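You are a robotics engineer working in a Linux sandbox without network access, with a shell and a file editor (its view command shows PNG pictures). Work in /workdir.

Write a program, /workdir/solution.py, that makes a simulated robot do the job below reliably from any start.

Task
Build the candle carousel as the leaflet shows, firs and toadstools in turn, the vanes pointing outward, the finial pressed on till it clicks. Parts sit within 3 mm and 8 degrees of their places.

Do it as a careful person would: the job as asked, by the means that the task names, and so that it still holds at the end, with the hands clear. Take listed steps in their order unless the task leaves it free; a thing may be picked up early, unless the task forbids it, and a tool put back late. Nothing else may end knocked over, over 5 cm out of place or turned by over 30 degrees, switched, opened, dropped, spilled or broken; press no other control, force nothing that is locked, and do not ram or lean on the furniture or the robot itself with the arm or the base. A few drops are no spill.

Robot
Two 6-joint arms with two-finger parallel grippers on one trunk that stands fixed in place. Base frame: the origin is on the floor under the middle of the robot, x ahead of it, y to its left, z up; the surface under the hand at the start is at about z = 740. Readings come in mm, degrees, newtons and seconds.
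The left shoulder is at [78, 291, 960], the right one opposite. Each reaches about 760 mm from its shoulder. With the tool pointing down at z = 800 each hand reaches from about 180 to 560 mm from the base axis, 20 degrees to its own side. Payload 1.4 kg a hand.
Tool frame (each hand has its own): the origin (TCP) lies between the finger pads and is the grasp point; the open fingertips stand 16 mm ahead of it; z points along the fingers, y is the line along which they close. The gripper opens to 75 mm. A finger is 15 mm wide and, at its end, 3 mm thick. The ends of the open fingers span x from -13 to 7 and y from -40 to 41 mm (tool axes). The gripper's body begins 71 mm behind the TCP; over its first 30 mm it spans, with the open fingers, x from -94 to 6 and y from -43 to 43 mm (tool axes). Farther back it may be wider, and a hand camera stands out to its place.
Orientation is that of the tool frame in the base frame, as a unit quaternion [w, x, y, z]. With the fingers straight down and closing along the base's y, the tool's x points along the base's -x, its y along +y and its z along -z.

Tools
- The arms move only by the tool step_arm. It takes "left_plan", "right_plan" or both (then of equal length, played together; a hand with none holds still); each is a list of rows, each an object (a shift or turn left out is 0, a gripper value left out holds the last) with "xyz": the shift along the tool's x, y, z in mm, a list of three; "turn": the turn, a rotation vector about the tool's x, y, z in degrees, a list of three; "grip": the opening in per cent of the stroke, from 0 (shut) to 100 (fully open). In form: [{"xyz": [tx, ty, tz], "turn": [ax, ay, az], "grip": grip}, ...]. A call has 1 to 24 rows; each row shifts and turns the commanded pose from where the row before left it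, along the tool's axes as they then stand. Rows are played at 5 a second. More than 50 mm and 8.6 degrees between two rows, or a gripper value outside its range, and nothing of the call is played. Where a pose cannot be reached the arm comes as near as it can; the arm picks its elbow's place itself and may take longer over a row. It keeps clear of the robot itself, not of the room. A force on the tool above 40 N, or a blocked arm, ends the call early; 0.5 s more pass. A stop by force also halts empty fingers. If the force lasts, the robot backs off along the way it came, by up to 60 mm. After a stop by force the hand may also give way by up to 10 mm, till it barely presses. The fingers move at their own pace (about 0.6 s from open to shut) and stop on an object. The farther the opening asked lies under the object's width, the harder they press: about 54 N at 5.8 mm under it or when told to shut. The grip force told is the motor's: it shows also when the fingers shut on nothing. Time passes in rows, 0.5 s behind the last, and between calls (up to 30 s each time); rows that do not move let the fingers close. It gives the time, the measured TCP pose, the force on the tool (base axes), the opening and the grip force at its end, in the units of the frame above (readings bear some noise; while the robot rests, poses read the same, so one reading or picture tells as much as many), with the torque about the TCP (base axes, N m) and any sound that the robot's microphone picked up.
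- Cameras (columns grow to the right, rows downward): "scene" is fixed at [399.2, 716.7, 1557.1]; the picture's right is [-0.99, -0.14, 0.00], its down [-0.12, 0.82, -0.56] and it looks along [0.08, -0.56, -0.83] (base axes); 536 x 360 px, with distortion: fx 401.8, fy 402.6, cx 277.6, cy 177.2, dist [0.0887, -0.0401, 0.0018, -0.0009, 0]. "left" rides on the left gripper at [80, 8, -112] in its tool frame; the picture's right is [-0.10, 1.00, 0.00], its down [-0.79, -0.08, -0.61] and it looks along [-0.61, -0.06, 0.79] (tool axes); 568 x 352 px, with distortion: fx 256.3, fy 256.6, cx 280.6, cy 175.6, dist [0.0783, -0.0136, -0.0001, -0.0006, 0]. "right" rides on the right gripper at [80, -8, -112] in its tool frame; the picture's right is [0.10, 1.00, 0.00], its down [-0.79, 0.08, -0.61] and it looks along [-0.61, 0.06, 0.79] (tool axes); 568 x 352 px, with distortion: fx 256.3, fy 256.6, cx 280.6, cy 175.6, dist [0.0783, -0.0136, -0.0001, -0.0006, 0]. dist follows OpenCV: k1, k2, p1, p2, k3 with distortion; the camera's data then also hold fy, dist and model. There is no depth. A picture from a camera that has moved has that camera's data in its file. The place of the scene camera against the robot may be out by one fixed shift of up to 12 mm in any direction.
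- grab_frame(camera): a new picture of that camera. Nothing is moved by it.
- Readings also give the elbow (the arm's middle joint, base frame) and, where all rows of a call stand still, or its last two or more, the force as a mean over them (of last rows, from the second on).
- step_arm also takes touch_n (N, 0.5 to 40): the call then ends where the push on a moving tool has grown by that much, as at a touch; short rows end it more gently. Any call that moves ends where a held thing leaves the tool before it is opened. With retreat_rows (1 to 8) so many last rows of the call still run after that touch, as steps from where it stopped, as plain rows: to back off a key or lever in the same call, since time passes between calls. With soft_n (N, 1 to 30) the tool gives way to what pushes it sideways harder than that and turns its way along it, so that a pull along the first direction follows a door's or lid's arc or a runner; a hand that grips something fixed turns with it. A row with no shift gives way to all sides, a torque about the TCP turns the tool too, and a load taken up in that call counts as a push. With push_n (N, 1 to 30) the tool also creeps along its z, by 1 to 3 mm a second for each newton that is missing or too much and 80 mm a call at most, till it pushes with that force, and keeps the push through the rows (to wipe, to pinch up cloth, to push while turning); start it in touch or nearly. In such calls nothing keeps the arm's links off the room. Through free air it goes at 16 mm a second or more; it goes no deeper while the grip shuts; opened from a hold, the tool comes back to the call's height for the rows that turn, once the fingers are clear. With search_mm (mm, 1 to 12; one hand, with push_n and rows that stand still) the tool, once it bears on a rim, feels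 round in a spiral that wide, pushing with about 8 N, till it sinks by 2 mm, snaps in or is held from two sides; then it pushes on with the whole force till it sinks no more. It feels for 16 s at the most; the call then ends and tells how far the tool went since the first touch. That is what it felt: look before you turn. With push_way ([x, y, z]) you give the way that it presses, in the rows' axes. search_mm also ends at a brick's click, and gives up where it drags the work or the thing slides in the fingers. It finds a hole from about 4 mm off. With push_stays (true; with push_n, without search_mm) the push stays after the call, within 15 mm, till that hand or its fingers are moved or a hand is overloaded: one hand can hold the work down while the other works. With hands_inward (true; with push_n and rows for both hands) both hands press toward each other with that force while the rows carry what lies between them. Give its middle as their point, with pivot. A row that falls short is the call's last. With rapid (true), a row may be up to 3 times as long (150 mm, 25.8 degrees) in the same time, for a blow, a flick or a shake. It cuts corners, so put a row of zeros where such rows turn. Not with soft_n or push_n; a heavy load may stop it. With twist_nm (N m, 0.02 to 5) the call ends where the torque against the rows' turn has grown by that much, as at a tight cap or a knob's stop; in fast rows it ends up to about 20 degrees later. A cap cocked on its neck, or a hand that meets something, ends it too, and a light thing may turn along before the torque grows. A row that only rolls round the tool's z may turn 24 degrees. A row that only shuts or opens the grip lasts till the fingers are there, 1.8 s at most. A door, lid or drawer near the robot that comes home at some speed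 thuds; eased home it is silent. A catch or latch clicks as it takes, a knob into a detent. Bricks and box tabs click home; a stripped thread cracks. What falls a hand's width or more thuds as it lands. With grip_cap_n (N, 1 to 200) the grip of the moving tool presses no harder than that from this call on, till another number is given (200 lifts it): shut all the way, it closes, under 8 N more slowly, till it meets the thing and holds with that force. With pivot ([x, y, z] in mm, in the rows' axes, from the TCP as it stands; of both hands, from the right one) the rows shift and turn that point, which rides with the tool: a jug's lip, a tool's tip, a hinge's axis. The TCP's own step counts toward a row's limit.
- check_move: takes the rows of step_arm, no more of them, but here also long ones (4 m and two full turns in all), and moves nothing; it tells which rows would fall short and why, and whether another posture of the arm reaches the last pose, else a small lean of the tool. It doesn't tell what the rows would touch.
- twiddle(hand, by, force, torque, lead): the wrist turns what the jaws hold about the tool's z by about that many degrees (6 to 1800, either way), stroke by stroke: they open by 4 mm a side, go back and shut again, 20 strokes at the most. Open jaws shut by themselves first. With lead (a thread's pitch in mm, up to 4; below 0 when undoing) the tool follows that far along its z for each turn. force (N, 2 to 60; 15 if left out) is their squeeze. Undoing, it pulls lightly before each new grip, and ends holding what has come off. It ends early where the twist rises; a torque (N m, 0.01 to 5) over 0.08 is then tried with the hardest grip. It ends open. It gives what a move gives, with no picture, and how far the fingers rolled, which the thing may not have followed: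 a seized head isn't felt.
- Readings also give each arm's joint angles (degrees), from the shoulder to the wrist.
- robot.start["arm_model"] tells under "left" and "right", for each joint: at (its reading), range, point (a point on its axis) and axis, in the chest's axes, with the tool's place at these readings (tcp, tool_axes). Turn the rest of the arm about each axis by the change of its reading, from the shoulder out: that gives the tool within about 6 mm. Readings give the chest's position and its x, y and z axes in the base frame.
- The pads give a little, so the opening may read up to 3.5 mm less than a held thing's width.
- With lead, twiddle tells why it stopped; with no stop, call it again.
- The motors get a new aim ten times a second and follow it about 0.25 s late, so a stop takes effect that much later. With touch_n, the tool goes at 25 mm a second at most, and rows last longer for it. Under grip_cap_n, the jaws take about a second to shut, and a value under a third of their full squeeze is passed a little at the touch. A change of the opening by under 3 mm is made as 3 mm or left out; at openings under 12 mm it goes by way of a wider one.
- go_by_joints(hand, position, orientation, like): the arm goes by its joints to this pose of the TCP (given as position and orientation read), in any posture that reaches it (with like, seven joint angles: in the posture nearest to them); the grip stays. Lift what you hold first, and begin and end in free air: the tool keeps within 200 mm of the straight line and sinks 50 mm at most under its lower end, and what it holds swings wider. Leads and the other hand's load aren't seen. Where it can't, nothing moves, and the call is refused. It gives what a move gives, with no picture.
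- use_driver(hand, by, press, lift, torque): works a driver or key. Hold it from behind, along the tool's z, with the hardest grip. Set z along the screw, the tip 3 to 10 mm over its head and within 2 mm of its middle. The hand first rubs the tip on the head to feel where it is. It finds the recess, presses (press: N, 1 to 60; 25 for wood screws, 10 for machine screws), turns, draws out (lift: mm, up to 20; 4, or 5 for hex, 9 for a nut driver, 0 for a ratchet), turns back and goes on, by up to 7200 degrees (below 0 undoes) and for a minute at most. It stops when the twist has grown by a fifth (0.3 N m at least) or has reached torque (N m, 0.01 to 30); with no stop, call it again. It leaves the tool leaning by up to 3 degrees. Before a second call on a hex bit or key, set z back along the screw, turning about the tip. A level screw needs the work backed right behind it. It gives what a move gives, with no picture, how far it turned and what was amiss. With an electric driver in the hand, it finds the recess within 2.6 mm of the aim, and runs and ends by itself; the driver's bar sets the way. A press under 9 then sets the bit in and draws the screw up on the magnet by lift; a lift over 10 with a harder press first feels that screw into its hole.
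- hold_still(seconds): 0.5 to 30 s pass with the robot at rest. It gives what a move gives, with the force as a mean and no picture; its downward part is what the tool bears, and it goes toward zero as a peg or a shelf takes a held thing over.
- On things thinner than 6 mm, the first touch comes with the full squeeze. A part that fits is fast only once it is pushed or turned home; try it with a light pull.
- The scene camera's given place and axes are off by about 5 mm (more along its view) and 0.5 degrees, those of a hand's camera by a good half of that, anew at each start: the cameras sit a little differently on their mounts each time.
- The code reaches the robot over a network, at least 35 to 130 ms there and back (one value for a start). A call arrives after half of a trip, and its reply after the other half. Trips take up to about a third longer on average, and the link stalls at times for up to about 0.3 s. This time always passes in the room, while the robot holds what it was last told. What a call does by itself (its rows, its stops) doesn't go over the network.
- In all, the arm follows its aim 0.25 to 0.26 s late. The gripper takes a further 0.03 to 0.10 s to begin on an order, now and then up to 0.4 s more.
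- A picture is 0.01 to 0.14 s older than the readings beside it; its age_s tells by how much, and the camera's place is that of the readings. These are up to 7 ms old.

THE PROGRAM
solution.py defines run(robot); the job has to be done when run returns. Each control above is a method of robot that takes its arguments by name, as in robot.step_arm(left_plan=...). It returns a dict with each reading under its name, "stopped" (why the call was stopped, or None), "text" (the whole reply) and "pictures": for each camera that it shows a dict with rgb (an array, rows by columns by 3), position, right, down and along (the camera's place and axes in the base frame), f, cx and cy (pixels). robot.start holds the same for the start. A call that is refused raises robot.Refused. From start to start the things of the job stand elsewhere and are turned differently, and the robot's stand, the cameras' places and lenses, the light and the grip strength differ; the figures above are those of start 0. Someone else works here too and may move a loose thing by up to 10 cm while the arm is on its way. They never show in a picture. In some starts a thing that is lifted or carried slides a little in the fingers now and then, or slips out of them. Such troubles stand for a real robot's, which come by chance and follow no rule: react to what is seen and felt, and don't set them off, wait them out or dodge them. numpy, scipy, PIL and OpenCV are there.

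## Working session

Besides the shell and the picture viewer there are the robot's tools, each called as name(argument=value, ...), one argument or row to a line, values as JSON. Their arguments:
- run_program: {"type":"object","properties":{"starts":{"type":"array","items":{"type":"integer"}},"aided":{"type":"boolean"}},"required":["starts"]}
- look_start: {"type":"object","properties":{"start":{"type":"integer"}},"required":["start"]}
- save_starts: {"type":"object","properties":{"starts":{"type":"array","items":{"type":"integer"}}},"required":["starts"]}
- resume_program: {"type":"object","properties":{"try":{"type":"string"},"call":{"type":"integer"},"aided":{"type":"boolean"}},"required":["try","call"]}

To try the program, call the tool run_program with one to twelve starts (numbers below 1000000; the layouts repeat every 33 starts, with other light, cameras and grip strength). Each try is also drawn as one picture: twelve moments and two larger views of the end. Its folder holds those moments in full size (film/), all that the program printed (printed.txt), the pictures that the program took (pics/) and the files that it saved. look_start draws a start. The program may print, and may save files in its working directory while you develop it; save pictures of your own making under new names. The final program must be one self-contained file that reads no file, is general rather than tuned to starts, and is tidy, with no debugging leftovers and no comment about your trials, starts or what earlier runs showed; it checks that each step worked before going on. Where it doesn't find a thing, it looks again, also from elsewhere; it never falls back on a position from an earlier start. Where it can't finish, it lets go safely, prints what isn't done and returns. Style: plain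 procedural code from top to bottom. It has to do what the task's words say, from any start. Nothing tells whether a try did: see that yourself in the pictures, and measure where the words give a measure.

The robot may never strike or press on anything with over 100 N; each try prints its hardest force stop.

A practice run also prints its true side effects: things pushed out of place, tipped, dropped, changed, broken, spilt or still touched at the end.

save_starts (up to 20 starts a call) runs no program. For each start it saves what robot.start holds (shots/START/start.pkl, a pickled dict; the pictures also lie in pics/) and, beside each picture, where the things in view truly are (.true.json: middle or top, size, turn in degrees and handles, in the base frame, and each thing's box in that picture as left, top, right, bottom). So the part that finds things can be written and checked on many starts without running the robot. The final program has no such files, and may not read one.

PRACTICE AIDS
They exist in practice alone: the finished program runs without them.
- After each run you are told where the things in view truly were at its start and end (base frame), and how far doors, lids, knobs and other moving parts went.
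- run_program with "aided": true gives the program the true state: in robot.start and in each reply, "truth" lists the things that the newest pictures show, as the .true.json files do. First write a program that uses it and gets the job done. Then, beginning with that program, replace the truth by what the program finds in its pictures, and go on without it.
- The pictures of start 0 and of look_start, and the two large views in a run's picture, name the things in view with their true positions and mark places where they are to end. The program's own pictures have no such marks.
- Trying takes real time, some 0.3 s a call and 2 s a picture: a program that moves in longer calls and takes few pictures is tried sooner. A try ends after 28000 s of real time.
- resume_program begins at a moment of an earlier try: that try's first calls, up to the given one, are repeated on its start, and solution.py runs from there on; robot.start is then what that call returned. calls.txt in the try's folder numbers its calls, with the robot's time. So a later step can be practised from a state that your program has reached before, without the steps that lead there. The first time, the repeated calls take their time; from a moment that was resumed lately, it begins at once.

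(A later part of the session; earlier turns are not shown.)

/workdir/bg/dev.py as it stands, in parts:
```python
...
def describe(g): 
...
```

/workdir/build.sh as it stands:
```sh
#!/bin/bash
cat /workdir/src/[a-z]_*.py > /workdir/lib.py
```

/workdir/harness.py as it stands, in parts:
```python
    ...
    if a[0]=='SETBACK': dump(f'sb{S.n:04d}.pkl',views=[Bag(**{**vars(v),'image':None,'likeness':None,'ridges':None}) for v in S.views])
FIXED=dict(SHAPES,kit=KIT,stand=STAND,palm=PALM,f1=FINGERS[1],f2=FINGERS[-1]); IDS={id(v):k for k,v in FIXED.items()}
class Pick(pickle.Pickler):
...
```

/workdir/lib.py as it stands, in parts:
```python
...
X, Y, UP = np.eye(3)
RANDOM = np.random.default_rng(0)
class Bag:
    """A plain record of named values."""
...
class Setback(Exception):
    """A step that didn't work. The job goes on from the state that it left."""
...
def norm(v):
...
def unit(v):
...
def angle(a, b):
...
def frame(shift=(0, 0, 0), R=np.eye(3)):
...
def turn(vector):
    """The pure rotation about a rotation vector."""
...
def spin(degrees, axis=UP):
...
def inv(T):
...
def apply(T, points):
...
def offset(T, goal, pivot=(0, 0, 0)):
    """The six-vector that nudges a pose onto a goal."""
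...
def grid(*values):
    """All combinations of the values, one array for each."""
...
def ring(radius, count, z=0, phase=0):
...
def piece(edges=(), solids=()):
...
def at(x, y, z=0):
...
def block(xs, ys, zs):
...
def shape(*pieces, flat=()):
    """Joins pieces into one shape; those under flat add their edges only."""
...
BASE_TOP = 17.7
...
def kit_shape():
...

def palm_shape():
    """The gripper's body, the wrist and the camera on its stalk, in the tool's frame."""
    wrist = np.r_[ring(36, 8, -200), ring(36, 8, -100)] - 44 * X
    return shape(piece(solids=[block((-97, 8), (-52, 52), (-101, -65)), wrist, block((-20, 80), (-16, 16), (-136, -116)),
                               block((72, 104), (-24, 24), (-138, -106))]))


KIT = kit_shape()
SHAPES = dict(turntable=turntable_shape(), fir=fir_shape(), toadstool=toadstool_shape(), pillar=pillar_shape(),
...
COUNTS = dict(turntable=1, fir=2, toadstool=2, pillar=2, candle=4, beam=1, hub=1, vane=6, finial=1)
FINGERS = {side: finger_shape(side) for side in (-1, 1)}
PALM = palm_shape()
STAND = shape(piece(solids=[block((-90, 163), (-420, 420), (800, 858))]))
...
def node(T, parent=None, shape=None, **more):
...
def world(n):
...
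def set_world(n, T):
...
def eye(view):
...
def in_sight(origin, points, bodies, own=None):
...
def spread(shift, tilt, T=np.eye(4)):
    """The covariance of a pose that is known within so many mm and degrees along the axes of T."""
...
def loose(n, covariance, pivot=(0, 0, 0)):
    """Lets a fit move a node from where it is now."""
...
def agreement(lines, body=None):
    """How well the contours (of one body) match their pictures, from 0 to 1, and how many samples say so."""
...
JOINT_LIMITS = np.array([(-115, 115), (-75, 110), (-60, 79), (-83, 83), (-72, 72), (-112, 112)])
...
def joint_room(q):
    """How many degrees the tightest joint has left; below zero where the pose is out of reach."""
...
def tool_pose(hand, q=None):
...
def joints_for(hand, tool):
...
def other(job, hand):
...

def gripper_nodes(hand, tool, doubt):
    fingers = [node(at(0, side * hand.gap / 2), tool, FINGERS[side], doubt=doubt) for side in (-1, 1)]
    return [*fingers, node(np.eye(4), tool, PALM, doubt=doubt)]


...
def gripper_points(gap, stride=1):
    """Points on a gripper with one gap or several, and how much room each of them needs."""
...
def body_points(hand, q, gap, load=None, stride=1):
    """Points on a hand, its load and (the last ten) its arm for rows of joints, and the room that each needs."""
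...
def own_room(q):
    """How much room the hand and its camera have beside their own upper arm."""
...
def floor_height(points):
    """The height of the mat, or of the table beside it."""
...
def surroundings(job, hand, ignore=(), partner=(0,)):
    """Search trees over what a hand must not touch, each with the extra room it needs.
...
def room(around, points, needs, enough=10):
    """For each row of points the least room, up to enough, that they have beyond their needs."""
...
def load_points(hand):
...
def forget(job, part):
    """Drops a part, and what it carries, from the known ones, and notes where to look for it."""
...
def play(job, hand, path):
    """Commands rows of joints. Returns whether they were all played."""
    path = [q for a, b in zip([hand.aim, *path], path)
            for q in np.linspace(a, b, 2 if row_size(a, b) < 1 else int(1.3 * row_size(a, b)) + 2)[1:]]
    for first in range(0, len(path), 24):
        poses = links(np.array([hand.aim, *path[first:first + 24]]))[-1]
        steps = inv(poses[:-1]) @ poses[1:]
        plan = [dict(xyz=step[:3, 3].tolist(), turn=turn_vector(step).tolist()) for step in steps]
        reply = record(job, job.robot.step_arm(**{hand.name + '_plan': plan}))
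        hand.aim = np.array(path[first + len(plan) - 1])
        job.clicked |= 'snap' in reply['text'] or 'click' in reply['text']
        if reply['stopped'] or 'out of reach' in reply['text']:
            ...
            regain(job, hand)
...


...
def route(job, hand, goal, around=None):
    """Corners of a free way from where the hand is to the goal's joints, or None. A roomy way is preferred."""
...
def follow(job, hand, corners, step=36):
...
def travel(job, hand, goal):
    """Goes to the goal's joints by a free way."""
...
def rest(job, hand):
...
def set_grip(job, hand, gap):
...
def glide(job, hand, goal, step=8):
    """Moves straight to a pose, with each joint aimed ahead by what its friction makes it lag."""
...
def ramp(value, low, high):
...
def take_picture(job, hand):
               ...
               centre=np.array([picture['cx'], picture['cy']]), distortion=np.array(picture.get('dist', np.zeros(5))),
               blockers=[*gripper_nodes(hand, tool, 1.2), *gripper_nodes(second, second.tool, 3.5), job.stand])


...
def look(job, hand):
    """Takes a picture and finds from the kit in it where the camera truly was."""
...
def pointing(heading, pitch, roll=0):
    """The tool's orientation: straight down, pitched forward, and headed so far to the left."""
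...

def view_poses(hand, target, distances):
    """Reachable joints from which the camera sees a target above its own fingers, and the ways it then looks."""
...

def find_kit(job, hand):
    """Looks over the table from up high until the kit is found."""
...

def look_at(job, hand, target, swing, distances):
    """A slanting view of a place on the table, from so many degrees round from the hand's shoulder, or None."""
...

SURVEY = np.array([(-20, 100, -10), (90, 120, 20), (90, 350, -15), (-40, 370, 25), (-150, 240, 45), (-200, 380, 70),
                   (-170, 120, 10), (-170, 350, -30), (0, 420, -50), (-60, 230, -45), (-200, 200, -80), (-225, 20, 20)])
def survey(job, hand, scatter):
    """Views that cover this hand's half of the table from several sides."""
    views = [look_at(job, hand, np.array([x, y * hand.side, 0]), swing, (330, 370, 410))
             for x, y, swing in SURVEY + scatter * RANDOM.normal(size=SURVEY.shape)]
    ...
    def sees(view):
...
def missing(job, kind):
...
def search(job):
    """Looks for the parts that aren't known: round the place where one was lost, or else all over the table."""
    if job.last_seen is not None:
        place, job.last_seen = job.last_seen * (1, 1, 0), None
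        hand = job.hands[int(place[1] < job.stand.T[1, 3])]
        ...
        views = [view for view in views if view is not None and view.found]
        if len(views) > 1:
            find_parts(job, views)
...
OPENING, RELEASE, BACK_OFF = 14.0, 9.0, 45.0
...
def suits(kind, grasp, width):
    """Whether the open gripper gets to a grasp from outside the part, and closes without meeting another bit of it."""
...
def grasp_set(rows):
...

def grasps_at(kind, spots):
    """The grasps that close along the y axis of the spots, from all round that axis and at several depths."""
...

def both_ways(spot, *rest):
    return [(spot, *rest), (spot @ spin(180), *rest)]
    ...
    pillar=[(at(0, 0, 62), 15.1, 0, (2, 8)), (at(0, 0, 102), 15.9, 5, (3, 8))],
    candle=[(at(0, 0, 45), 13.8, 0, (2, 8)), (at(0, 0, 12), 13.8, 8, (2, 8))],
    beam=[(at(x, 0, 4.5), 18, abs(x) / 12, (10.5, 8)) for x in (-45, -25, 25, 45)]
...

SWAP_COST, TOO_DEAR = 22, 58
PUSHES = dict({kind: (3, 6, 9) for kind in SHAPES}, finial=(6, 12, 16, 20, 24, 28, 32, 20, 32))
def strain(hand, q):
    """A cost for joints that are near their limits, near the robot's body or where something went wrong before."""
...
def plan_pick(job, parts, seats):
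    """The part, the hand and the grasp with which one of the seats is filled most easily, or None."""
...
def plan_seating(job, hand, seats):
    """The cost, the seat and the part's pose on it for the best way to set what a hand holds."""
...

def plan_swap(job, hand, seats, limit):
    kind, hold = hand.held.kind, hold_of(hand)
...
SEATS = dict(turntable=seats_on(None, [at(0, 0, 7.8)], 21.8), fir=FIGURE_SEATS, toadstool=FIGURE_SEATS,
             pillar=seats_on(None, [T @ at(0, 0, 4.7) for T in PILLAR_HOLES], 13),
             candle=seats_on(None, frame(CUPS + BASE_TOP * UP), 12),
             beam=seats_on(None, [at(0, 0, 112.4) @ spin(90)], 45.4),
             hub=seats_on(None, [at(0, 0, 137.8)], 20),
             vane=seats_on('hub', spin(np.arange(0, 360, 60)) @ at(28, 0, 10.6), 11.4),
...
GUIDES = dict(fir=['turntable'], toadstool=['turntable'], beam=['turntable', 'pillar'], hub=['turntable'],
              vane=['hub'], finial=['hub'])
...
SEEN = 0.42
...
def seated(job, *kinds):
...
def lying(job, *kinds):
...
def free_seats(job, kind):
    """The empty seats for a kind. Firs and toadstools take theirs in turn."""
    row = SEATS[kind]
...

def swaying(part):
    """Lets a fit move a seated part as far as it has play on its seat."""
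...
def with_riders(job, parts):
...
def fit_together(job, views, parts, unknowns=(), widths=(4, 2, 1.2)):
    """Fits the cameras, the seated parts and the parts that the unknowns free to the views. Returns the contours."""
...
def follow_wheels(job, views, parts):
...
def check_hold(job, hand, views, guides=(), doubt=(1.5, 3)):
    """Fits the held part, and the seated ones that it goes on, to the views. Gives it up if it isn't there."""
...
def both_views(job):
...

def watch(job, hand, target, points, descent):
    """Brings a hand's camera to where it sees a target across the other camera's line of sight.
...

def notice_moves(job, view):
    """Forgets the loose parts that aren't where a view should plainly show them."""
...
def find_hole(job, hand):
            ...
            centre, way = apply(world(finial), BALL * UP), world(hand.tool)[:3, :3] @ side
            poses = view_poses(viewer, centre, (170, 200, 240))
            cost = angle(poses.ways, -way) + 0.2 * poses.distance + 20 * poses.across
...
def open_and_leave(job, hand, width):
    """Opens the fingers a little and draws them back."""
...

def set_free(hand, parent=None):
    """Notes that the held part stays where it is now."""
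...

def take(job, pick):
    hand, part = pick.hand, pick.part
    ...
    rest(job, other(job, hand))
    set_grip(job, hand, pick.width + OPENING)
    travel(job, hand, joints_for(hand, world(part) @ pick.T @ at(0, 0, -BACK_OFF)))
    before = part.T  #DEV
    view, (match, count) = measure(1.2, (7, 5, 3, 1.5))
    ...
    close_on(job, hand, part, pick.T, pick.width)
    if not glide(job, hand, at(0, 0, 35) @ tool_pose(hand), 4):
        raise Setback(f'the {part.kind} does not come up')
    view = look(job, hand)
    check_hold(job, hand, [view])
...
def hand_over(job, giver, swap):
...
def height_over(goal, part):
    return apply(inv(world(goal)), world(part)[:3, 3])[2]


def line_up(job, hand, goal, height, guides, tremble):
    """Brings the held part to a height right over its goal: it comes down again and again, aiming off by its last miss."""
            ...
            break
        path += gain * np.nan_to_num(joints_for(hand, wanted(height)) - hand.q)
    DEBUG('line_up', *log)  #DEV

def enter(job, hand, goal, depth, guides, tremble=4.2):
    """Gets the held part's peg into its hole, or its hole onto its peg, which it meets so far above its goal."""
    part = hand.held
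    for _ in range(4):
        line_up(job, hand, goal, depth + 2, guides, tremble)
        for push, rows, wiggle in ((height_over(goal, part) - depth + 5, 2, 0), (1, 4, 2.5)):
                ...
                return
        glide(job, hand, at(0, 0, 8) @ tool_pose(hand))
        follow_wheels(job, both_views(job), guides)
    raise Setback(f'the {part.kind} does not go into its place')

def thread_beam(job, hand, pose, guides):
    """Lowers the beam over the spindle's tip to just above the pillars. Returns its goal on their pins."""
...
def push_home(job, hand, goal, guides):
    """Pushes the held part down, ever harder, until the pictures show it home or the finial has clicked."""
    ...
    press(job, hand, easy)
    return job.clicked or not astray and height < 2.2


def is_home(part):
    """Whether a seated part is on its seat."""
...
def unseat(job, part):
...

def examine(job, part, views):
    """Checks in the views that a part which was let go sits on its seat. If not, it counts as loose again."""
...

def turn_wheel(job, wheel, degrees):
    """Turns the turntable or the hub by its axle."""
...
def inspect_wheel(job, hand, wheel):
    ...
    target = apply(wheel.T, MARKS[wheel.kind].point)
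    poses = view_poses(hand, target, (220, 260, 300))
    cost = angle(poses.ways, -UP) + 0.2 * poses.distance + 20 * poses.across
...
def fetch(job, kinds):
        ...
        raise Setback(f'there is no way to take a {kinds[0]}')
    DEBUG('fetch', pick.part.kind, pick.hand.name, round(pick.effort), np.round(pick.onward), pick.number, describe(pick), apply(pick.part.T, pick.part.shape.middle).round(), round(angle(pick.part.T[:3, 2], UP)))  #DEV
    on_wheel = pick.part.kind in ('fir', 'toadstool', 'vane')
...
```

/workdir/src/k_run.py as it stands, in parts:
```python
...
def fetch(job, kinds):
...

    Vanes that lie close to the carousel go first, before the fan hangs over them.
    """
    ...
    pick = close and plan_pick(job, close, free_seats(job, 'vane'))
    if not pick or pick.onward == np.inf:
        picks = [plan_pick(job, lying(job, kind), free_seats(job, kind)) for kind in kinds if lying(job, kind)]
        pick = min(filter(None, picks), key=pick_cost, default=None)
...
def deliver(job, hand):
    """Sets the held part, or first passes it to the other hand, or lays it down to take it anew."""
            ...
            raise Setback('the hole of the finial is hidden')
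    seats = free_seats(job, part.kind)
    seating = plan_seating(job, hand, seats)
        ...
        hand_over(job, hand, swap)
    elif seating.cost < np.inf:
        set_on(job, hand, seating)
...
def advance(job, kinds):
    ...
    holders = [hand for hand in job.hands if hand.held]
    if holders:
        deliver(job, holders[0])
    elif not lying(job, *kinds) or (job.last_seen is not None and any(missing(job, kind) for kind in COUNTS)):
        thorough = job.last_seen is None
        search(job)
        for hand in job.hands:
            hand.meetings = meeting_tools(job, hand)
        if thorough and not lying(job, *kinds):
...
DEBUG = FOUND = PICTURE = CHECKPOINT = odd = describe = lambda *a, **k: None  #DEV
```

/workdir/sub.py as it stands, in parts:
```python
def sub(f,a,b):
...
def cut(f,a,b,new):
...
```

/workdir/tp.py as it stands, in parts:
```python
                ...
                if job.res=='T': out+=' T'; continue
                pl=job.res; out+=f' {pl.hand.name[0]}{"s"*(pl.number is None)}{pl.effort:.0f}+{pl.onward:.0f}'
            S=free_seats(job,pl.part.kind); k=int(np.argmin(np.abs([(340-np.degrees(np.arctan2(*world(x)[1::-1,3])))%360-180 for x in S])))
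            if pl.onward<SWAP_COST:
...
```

```bash
cd /workdir; cat sub.py; cp -r src old/src_025; cat > e.py <<'E'
from sub import *
# own camera is not hidden by its own stalk
cut('b_models','def palm_shape():','KIT = kit_shape()','''def palm_shape(body):
    """The gripper's body, the wrist and the camera on its stalk, in the tool's frame."""
    wrist = np.r_[ring(36, 8, -200), ring(36, 8, -100)] - 44 * X
    camera = [block((-20, 80), (-16, 16), (-136, -116)), block((72, 104), (-24, 24), (-138, -106))]
    return shape(piece(solids=[*body.solids, wrist, *camera]))


''')
sub('b_models','PALM = palm_shape()','BODY = shape(piece(solids=[block((-97, 8), (-52, 52), (-101, -65))]))\nPALM = palm_shape(BODY)')
sub('d_arm','def gripper_nodes(hand, tool, doubt):','def gripper_nodes(hand, tool, doubt, palm=PALM):')
sub('d_arm','node(np.eye(4), tool, PALM, doubt=doubt)','node(np.eye(4), tool, palm, doubt=doubt)')
sub('f_look','*gripper_nodes(hand, tool, 1.2),','*gripper_nodes(hand, tool, 1.2, BODY),')
sub('e_move','''    path = [q for a, b in zip([hand.aim, *path], path)
            for q in np.linspace(a, b, 2 if''','''    if not np.isfinite(path).all():
        return False
    path = [np.clip(q, *(JOINT_LIMITS + (-4, 4)).T) for q in path]
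    path = [q for a, b in zip([hand.aim, *path], path)
            for q in np.linspace(a, b, 2 if''')
cut('f_look','def view_poses(','def find_kit(','''def view_poses(hand, target, near, far, count=14000):
    """Many poses in reach from which the camera sees a target clear of its own fingers, and what it then sees."""
    heading, pitch, roll, distance, ahead, across = RANDOM.uniform(
        (-180, -10, -12, near, -0.75, -0.75), (180, 72, 12, far, -0.28, 0.75), (count, 6)).T
    tools = pointing(heading, pitch, roll)
    ways = np.einsum('nij,nj->ni', tools[:, :3, :3], unit(np.c_[ahead, across, np.ones(count)]))
    tools[:, :3, 3] = target - distance[:, None] * ways - apply(tools, hand.mount[:3, 3])
    q = joints_for(hand, tools)
    good = (joint_room(q) > 2) & ((ahead > -0.42) | (abs(across) > 0.3 + hand.gap / 170))
    good[good] = own_room(q[good]) > 15
    base = apply(inv(tools[good] @ hand.mount), ring(90, 8, BASE_TOP))
    return Bag(q=q[good], ways=ways[good], distance=distance[good], across=abs(across[good]), tools=tools[good],
               base_hidden=(abs(base[..., :2]) > base[..., 2:] * (1.05, 0.65)).any(-1).mean(-1))


def go_and_look(job, hand, poses, cost, points, ignore=(), partner=(0,)):
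    """Looks from the cheapest of the poses that is free, can be reached and has the points in sight, or gives None."""
    around = surroundings(job, hand, partner=partner)
    second = other(job, hand)
    bodies = [job.kit, job.stand, *[p for p in job.parts if not any(p is i for i in ignore)],
              *gripper_nodes(second, second.tool, 3)]
    tries, ranks = 0, np.unique(np.geomspace(1, len(cost) + 1, 900).astype(int))[:-1] - 1
    for k in np.argsort(cost)[ranks]:
        if in_sight(apply(poses.tools[k], hand.mount[:3, 3]), points, bodies).mean() < 0.7:
            continue
        if room(around, *body_points(hand, poses.q[k][None], hand.gap, load_points(hand)), enough=15)[0] < 14:
            continue
        corners = route(job, hand, poses.q[k], around)
        if corners is not None and follow(job, hand, corners):
            return look(job, hand)
        tries += 1
        if tries > 5:
            break
    return None


''')
cut('f_look','def look_at(','SURVEY =','''def look_at(job, hand, target, swing, near):
    """A slanting view of a place, from so many degrees round from the hand's shoulder, or None."""
    poses = view_poses(hand, target, near, near + 90)
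    wanted = apply(spin(swing * hand.side), unit((target - hand.origin[:3, 3]) * (1, 1, 0))) * 0.6 - 0.8 * UP
    cost = angle(poses.ways, wanted) + 0.15 * poses.distance + 30 * poses.across + 99 * (poses.tools[:, 2, 3] < 200)
    there = [part for part in job.parts if norm((world(part)[:3, 3] - target)[:2]) < 90]
    return go_and_look(job, hand, poses, cost, target + ring(30, 6, 35), there)


def look_round(job, place):
    """Views of a place, and of the table under it, from several sides."""
    hand = min(job.hands, key=lambda hand: norm(hand.origin[:3, 3] - place) + 999 * bool(hand.held))
    rest(job, other(job, hand))
    target = np.r_[place[:2], min(0.6 * place[2], 100)]
    views = [look_at(job, hand, target, swing + RANDOM.uniform(-15, 15), 290) for swing in (-70, -25, 25, 70)]
    return [view for view in views if view is not None and view.found]


''')
sub('f_look','swing, (330, 370, 410))','swing, 325)')
cut('g_find','''        place, job.last_seen = job.last_seen * (1, 1, 0), None''','''        if len(views) > 1:''','''        place, job.last_seen = job.last_seen, None
        views = look_round(job, place)
''')
cut('i_track','def watch(','def notice_moves(','''def watch(job, hand, target, descent, anew):
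    """Brings a hand's camera to where it sees a target across the other camera's line of sight, and looks.

    It looks along the holder's line of closing if it can, leaves the holder room to come down and, when it looks
    anew, does so from another side.
    """
    holder = other(job, hand)
    poses, tool = view_poses(hand, target, 190, 340), tool_pose(holder)
    theirs, ours = (unit(target - apply(tool_pose(h), h.mount[:3, 3])) for h in (holder, hand))
    cost = (60 * abs(poses.ways @ theirs) - 15 * abs(poses.ways @ tool[:3, 1]) + 0.2 * poses.distance + 20 * poses.across
            + 0.5 * abs(angle(poses.ways, -UP) - 60) + 25 * poses.base_hidden + strain(hand, poses.q)
            + 60 * anew * ramp(-angle(poses.ways, ours), -45, -15))
    points = target + np.r_[ring(5, 4, -5), ring(5, 4, 15)]
    return go_and_look(job, hand, poses, cost, points, [holder.held], (0, descent / 2, descent)) or look(job, hand)


''')
sub('i_track','view_poses(viewer, centre, (170, 200, 240))','view_poses(viewer, centre, 170, 240)')
sub('j_steps','view_poses(hand, target, (220, 260, 300))','view_poses(hand, target, 220, 300)')
# seats
sub('i_track','''    """The empty seats for a kind. Firs and toadstools take theirs in turn."""''','''    """The empty seats for a kind. Firs and toadstools take theirs in turn."""''')
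sub('i_track','''def swaying(part):''','''def next_seats(job, kind):
    """The seats to fill next. The far candles go first, since the near ones would stand in their way."""
    seats = free_seats(job, kind)
    return [seat for seat in seats if kind == 'candle' and seat.T[0, 3] > 0] or seats


def swaying(part):''')
sub('h_plan','''    candle=[(at(0, 0, 45), 13.8, 0, (2, 8)),''','''    candle=[(at(0, 0, 45), 13.8, 0, (2, 8)), (at(0, 0, 52), 13.8, 2, (6, 10)),''')
cut('h_plan','def grasps_at(','def both_ways(','''def blindness(kind, grasp):
    """A cost for a grasp in which the hand's camera looks along an upright part, and so cannot see how it leans."""
    sight = angle(grasp[:3, :3] @ (80, 0, -112), UP)
    return 8 * (1 - ramp(sight, 15, 45)) * (kind in ('fir', 'toadstool', 'pillar', 'candle'))


def grasps_at(kind, spots):
    """The grasps that close along the y axis of the spots, from all round that axis and at several depths."""
    return grasp_set([(T, width, cost + 0.5 * abs(depth - depths[0]) + blindness(kind, T))
                      for spot, width, cost, depths in spots
                      for pitch, depth in zip(*grid(range(-180, 180, 10), depths))
                      for T in [spot @ pointing(0, pitch) @ at(0, 0, -depth)] if suits(kind, T, width)])


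''')
sub('h_plan','''def plan_swap(''','''def plan_turn(job, hand, seats):
    """The cost and the degrees of the best turn of the seats' wheel after which a held part can be set."""
    wheel, pose, turns = seats[0].parent, seats[0].parent.T, []
    for degrees in (-135, -90, -60, -30, 30, 60, 90, 135, 180):
        wheel.T = pose @ spin(degrees)
        turns.append(Bag(cost=TURN_COST + abs(degrees) / 6 + plan_seating(job, hand, seats).cost, degrees=degrees))
    wheel.T = pose
    return min(turns, key=lambda turn: turn.cost)


def plan_swap(''')
sub('h_plan','SWAP_COST, TOO_DEAR = 22, 58','SWAP_COST, TURN_COST, TOO_DEAR = 22, 18, 58')
# steps
sub('j_steps','''def take(job, pick):''','''def roomiest_gap(job, hand, tool, width):
    """The opening that keeps the fingertips the farthest from a part, its neighbours and the table on their way in."""
    tree, tools = surroundings(job, hand, partner=())[0].tree, tool @ frame(np.outer((0, 12, 24, 36), -UP))

    def spare(gap):
        points, needs = gripper_points(gap)
        points, needs = apply(tools, points[needs < 5]), needs[needs < 5]
        return min((tree.query(points)[0] - needs).min(), 6 + 3 * (points[..., 2] - floor_height(points) - 2).min())

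    return max(np.minimum(width + OPENING + np.arange(0, 21, 4), 75), key=lambda gap: spare(gap) - gap / 50)


def take(job, pick):''')
sub('j_steps','''    set_grip(job, hand, pick.width + OPENING)
    travel(job, hand, joints_for(hand, world(part) @ pick.T @ at(0, 0, -BACK_OFF)))
''','''    set_grip(job, hand, roomiest_gap(job, hand, world(part) @ pick.T, pick.width))
    travel(job, hand, joints_for(hand, world(part) @ pick.T @ at(0, 0, -BACK_OFF)))
''')
sub('j_steps','''    if not glide(job, hand, at(0, 0, 35) @ tool_pose(hand), 4):
        raise Setback(f'the {part.kind} does not come up')
''','''    middle = apply(world(part), part.shape.middle)
    threaded = part.kind == 'beam' and norm(middle[:2]) < 12
    if not any(glide(job, hand, at(0, 0, lift) @ tool_pose(hand), 4) for lift in ([175 - middle[2]] if threaded else [35, 22])):
        forget(job, part)
        open_and_leave(job, hand, pick.width + 3)
        raise Setback(f'the {part.kind} does not come up')
''')
cut('j_steps','def set_free(','def roomiest_gap(','')
sub('j_steps','''    return apply(inv(world(goal)), world(part)[:3, 3])[2]
''','''    return world(part)[2, 3] - world(goal)[2, 3]


def observe(job, hand, goal, depth, guides, anew=False):
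    """Brings the other camera to watch a goal, and finds the held part and the guides in both cameras' views."""
    mouth = world(goal)[:3, 3] + (depth + 8) * UP
    view = watch(job, other(job, hand), mouth, height_over(goal, hand.held) + 3, anew)
    views = [look(job, hand), view]
    check_hold(job, hand, views)
    follow_wheels(job, views, guides)
    check_hold(job, hand, views, guides)
    PICTURE('over', views, mouth, [hand.held, *guides])  #DEV
''')
sub('j_steps','''            break
        path += gain''','''            break
        if gain < 0.6 and miss[:, 2].mean() > 6:
            DEBUG('line_up', *log)  #DEV
            raise Setback(f'something is in the way of the {part.kind}')
        path += gain''')
sub('j_steps','''    for _ in range(4):
        line_up(''','''    for anew in (False, True, False, True):
        line_up(''')
sub('j_steps','''        glide(job, hand, at(0, 0, 8) @ tool_pose(hand))
        follow_wheels(job, both_views(job), guides)
''','''        glide(job, hand, at(0, 0, 10) @ tool_pose(hand))
        if anew:
            observe(job, hand, goal, depth, guides, anew)
        else:
            follow_wheels(job, both_views(job), guides)
''')
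cut('j_steps','def examine(','def turn_wheel(','''def sitting_match(job, part, views):
    """Fits a part, from its seat on, to the views. Returns how well it then matches them."""
    guides, part.T = [part.parent] if part.parent else [], part.seat.T.copy()
    follow_wheels(job, views, [part, *guides])
    others = [body for body in with_riders(job, guides) if body is not part]
    match, count = agreement(fit_together(job, views, others, [loose(part, spread(1.5, 3))], (5, 3, 2, 1.2)), part)
    DEBUG('left', part.kind, round(match, 2), count, offset(part.seat.T, part.T), [offset(np.eye(4), g.T) for g in guides])  #DEV
    PICTURE('left', views[:2], apply(world(part), SEATS[part.kind].depth * UP), [part, *guides])  #DEV
    return match if count > 15 else SEEN


def examine(job, part):
    """Checks that a part which was let go sits on its seat, in doubt from other sides too. If not, it counts as loose."""
    match = sitting_match(job, part, both_views(job))
    if part.kind == 'finial' and job.clicked:
        return
    if match < SEEN or not is_home(part):
        match = sitting_match(job, part, look_round(job, world(part)[:3, 3]))
    if match < SEEN - 0.06:
        forget(job, part)
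        raise Setback(f'the {part.kind} is not on its seat')
    if not is_home(part):
        unseat(job, part)
        raise Setback(f'the {part.kind} does not sit right')
    part.steady = part.kind in ('pillar', 'candle', 'beam')


def set_on(job, hand, seating):
    """Sets the held part on a seat, with the other hand's camera watching, and lets go of it."""
    part, seat = hand.held, seating.seat
    guides = seated(job, *GUIDES.get(part.kind, []))
    set_world(seat, seating.T)
    rest(job, other(job, hand))
    travel(job, hand, joints_for(hand, at(0, 0, seat.depth + 22) @ seating.T @ inv(part.T)))
    observe(job, hand, seat, seat.depth, guides)
    if plan_seating(job, hand, [seat]).cost == np.inf or norm(offset(seating.T, world(seat))[:3]) > 12:
        raise Setback(f'the {part.kind} has slid, or its seat has turned away')
    goal, depth, above, job.clicked = seat, seat.depth, hand.aim, False
    try:
        if part.kind == 'beam':
            goal, depth = thread_beam(job, hand, seating.T, guides), 12.1
        elif part.kind == 'hub':
            goal = node(frame(apply(guides[0].T, 150 * UP) * (1, 1, 0)) @ seating.T)
        enter(job, hand, goal, depth, guides, 3 if part.kind == 'beam' else 4.2)
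        push_home(job, hand, goal, guides)
    except Setback:
        if not glide(job, hand, at(0, 0, seat.depth + 20 - height_over(seat, part)) @ tool_pose(hand), 4):
            follow(job, hand, [above], 5)
        job.last_seen = world(seat)[:3, 3]
        raise
    play(job, hand, [hand.q])
    hand.held, part.T, part.parent, part.seat = None, seat.T.copy(), seat.parent, seat
    open_and_leave(job, hand, hand.width)
    examine(job, part)


''')
sub('j_steps','''    return job.clicked or not astray and height < 2.2
''','''    if not job.clicked and (astray or height > 2.2):
        raise Setback(f'the {part.kind} does not go home')
''')
sub('j_steps','''    for hand in job.hands:
        tools = path''','''    for hand in [hand for hand in job.hands if not hand.held]:
        tools = path''')
cut('k_run','''    Vanes that lie close''','''    if not pick or''','''    Parts that lie on the carousel go first, and so do vanes close to it, before the fan hangs over them.
    """
    close = [part for part in lying(job, *kinds) if norm(world(part)[:2, 3]) < 90
             or part.kind == 'vane' and norm(apply(part.T, part.shape.middle)) < 205]
    close = [part for part in close if part.kind == close[0].kind]
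    pick = close and plan_pick(job, close, next_seats(job, close[0].kind))
''')
sub('k_run','plan_pick(job, lying(job, kind), free_seats(job, kind))','plan_pick(job, lying(job, kind), next_seats(job, kind))')
cut('k_run','''    seats = free_seats(job, part.kind)''','''    elif seating.cost < np.inf:''','''    seats = next_seats(job, part.kind)
    seating = plan_seating(job, hand, seats)
    turning = plan_turn(job, hand, seats) if seats[0].parent and seating.cost > TURN_COST + 8 else seating
    least = min(seating.cost, turning.cost, 3 * TOO_DEAR)
    swap = plan_swap(job, hand, seats, least) if least > SWAP_COST + 10 else None
    DEBUG('deliver', part.kind, hand.name, round(seating.cost, 1), round(turning.cost, 1), swap and (round(swap.cost), describe(swap)))  #DEV
    if swap:
        hand_over(job, hand, swap)
    elif turning.cost < seating.cost:
        turn_wheel(job, seats[0].parent, np.clip(turning.degrees, -60, 60))
''')
sub('k_run','''    if holders:
        deliver(job, holders[0])
    elif not lying(job, *kinds) or (job.last_seen is not None and any(missing(job, kind) for kind in COUNTS)):
        thorough = job.last_seen is None
        search(job)
''','''    job.last_seen = job.last_seen if any(missing(job, kind) for kind in COUNTS) else None
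    if holders and job.last_seen is None:
        deliver(job, holders[0])
    elif not lying(job, *kinds) or job.last_seen is not None:
        thorough = job.last_seen is None
        search(job)
''')
E
python3 e.py && ./build.sh && sed -i 's/stand=STAND,palm=PALM/stand=STAND,body=BODY,palm=PALM/' harness.py && python3 -c "import lib" && sed -n '/^def advance/,/^def build/p' src/k_run.py
```

```text
def sub(f,a,b):
    f='/workdir/src/'+f if not f.startswith('/') else f; f=f if f.endswith('.py') else f+'.py'
    s=open(f).read(); assert s.count(a)==1,(f,s.count(a),a); open(f,'w').write(s.replace(a,b))
def cut(f,a,b,new):
    f='/workdir/src/'+f if not f.startswith('/') else f; f=f if f.endswith('.py') else f+'.py'
    s=open(f).read(); assert s.count(a)==1,(f,s.count(a),a); i=s.index(a); j=s.index(b,i+1) if b else len(s); open(f,'w').write(s[:i]+new+s[j:])
def advance(job, kinds):
    """Does the next thing toward setting the parts of the kinds."""
    holders = [hand for hand in job.hands if hand.held]
    job.last_seen = job.last_seen if any(missing(job, kind) for kind in COUNTS) else None
    if holders and job.last_seen is None:
        deliver(job, holders[0])
    elif not lying(job, *kinds) or job.last_seen is not None:
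        thorough = job.last_seen is None
        search(job)
        for hand in job.hands:
            hand.meetings = meeting_tools(job, hand)
        if thorough and not lying(job, *kinds):
            raise Setback(f'no {kinds[0]} is to be seen')
    else:
        fetch(job, kinds)


def build(job):
```

```bash
cd /workdir; export OMP_NUM_THREADS=1 OPENBLAS_NUM_THREADS=1; cat > e.py <<'E'
from sub import *
cut('j_steps','def roomiest_gap(','def take(','''def roomiest_gap(job, hand, tool, width):
    """The opening that keeps the fingers the farthest from a part and from all else on their way in."""
    around, tools = surroundings(job, hand, partner=()), tool @ frame(np.outer((0, 12, 24, 36), -UP))

    def merit(gap):
        points, needs = gripper_points(gap)
        points = apply(tools, points)
        return 4 * room(around, points, needs, 4).min() + around[0].tree.query(points[:, needs < 5])[0].min() - gap / 50

    return max(np.minimum(width + OPENING + np.arange(0, 21, 4), 75), key=merit)


''')
sub('k_run',"round(angle(pick.part.T[:3, 2], UP)))  #DEV","round(angle(pick.part.T[:3, 2], UP)), round(roomiest_gap(job, pick.hand, pick.part.T @ pick.T, pick.width) - pick.width))  #DEV")
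E
python3 e.py; ./build.sh; sed -i 's/S=free_seats(job,pl.part.kind)/S=next_seats(job,pl.part.kind)/; s/{pl.effort:.0f}+{pl.onward:.0f}/{pl.effort:.0f}+{pl.onward:.0f}g{roomiest_gap(job,pl.hand,pl.part.T@pl.T,pl.width)-pl.width:.0f}/' tp.py; (python3 tp.py fir candle 31 5 24 32 16 21 > o1.txt &  python3 tp.py fir candle 1 8 10 18 26 2 > o2.txt; wait); cat o1.txt o2.txt
```

```text
Still running in the background as job /tmp/bash_jobs.1000/95b04e191d58 (pid 8330).
```

```bash
cd /workdir; cat o1.txt o2.txt; top -bn1 | head -12
```

```text
31 [542. -37.]: fir r0+1g22 l4+4g18 l5+8g30 l4+37g34 can l0+0g30 l2+19g22 l0+0g30 r0+0g34 62s
5 [588.  16.]: fir r0+1g26 l1+7g30 l4+21g22 T l4+22g34 can r1+5g34 l1+6g34 r0+0g34 r0+0g34 94s
24 [587.  66.]: fir r0+1g34 l1+6g34 l2+6g34 T l1+10g26 can r1+5g34 l1+6g22 l0+0g22 r0+0g34 105s
32 [586.  15.]: fir l0+1g34 r7+5g34 l4+10g30 T T ls22+62g22 can r1+5g34 l1+6g34 r0+0g34 r0+0g34 149s
16 [538. -35.]: fir l0+1g34 l3+9g30 T l2+6g34 l5+7g26 can l1+3g34 r1+3g34 l0+0g30 r0+0g34 130s
1 [537.  14.]: fir r0+1g26 l3+4g18 l1+7g30 l6+11g34 can l1+3g34 r1+4g34 r0+0g30 l0+0g34 57s
8 [538. 165.]: fir l0+2g26 r2+3g14 l1+8g22 l2+9g34 can l0+1g26 l1+4g30 r0+0g34 r0+0g34 53s
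10 [537. 164.]: fir r0+1g22 l2+4g18 l1+7g34 l6+20g34 can l0+0g30 l1+4g34 r0+0g34 l0+0g34 52s
18 [537.  65.]: fir l0+1g34 l1+7g34 l4+6g34 l4+13g34 can l1+3g30 r0+4g34 r0+0g34 l0+0g34 53s
26 [538. 113.]: fir l0+1g34 l1+8g18 l3+10g34 T l2+4g30 can l0+1g30 r0+3g34 r0+0g34 l0+0g34 87s
2 [390. 165.]: fir l2+2g22 l1+3g34 l3+6g22 l5+6g22 can l0+0g26 l1+0g34 r1+0g34 r1+0g34 66s
top - 20:50:01 up  5:47,  0 users,  load average: 1.03, 1.22, 0.94
Tasks: 84 total, 2 running, 82 sleep, 0 d-sleep, 0 stopped, 0 zombie
%Cpu(s): 50.0 us,  0.0 sy,  0.0 ni, 50.0 id,  0.0 wa,  0.0 hi,  0.0 si,  0.0 st 
MiB Mem :   3984.7 total,   3237.4 free,    500.7 used,    495.7 buff/cache     
MiB Swap:      0.0 total,      0.0 free,      0.0 used.   3484.1 avail Mem 

  PID USER      PR  NI    VIRT    RES    SHR S  %CPU  %MEM     TIME+ COMMAND
 8338 agent     20   0  467372 161176  44792 R  99.2   4.0   9:39.77 python3.13
    1 root      10 -10   66596  14368   9960 S   0.0   0.4   1:35.58 process_a+
    2 root      20   0       0      0      0 S   0.0   0.0   0:00.00 kthreadd
    3 root      20   0       0      0      0 S   0.0   0.0   0:00.00 pool_work+
    4 root       0 -20       0      0      0 I   0.0   0.0   0:00.00 kworker/R+
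```

```bash
cd /workdir; sleep 20; cat o1.txt | tail -1; pkill -f tp.py; cat solution.py
```

```text
16 [538. -35.]: fir l0+1g34 l3+9g30 T l2+6g34 l5+7g26 can l1+3g34 r1+3g34 l0+0g30 r0+0g34 130s
import sys; sys.path.insert(0,'/workdir')
import harness
def run(robot):
    harness.main(robot)
```

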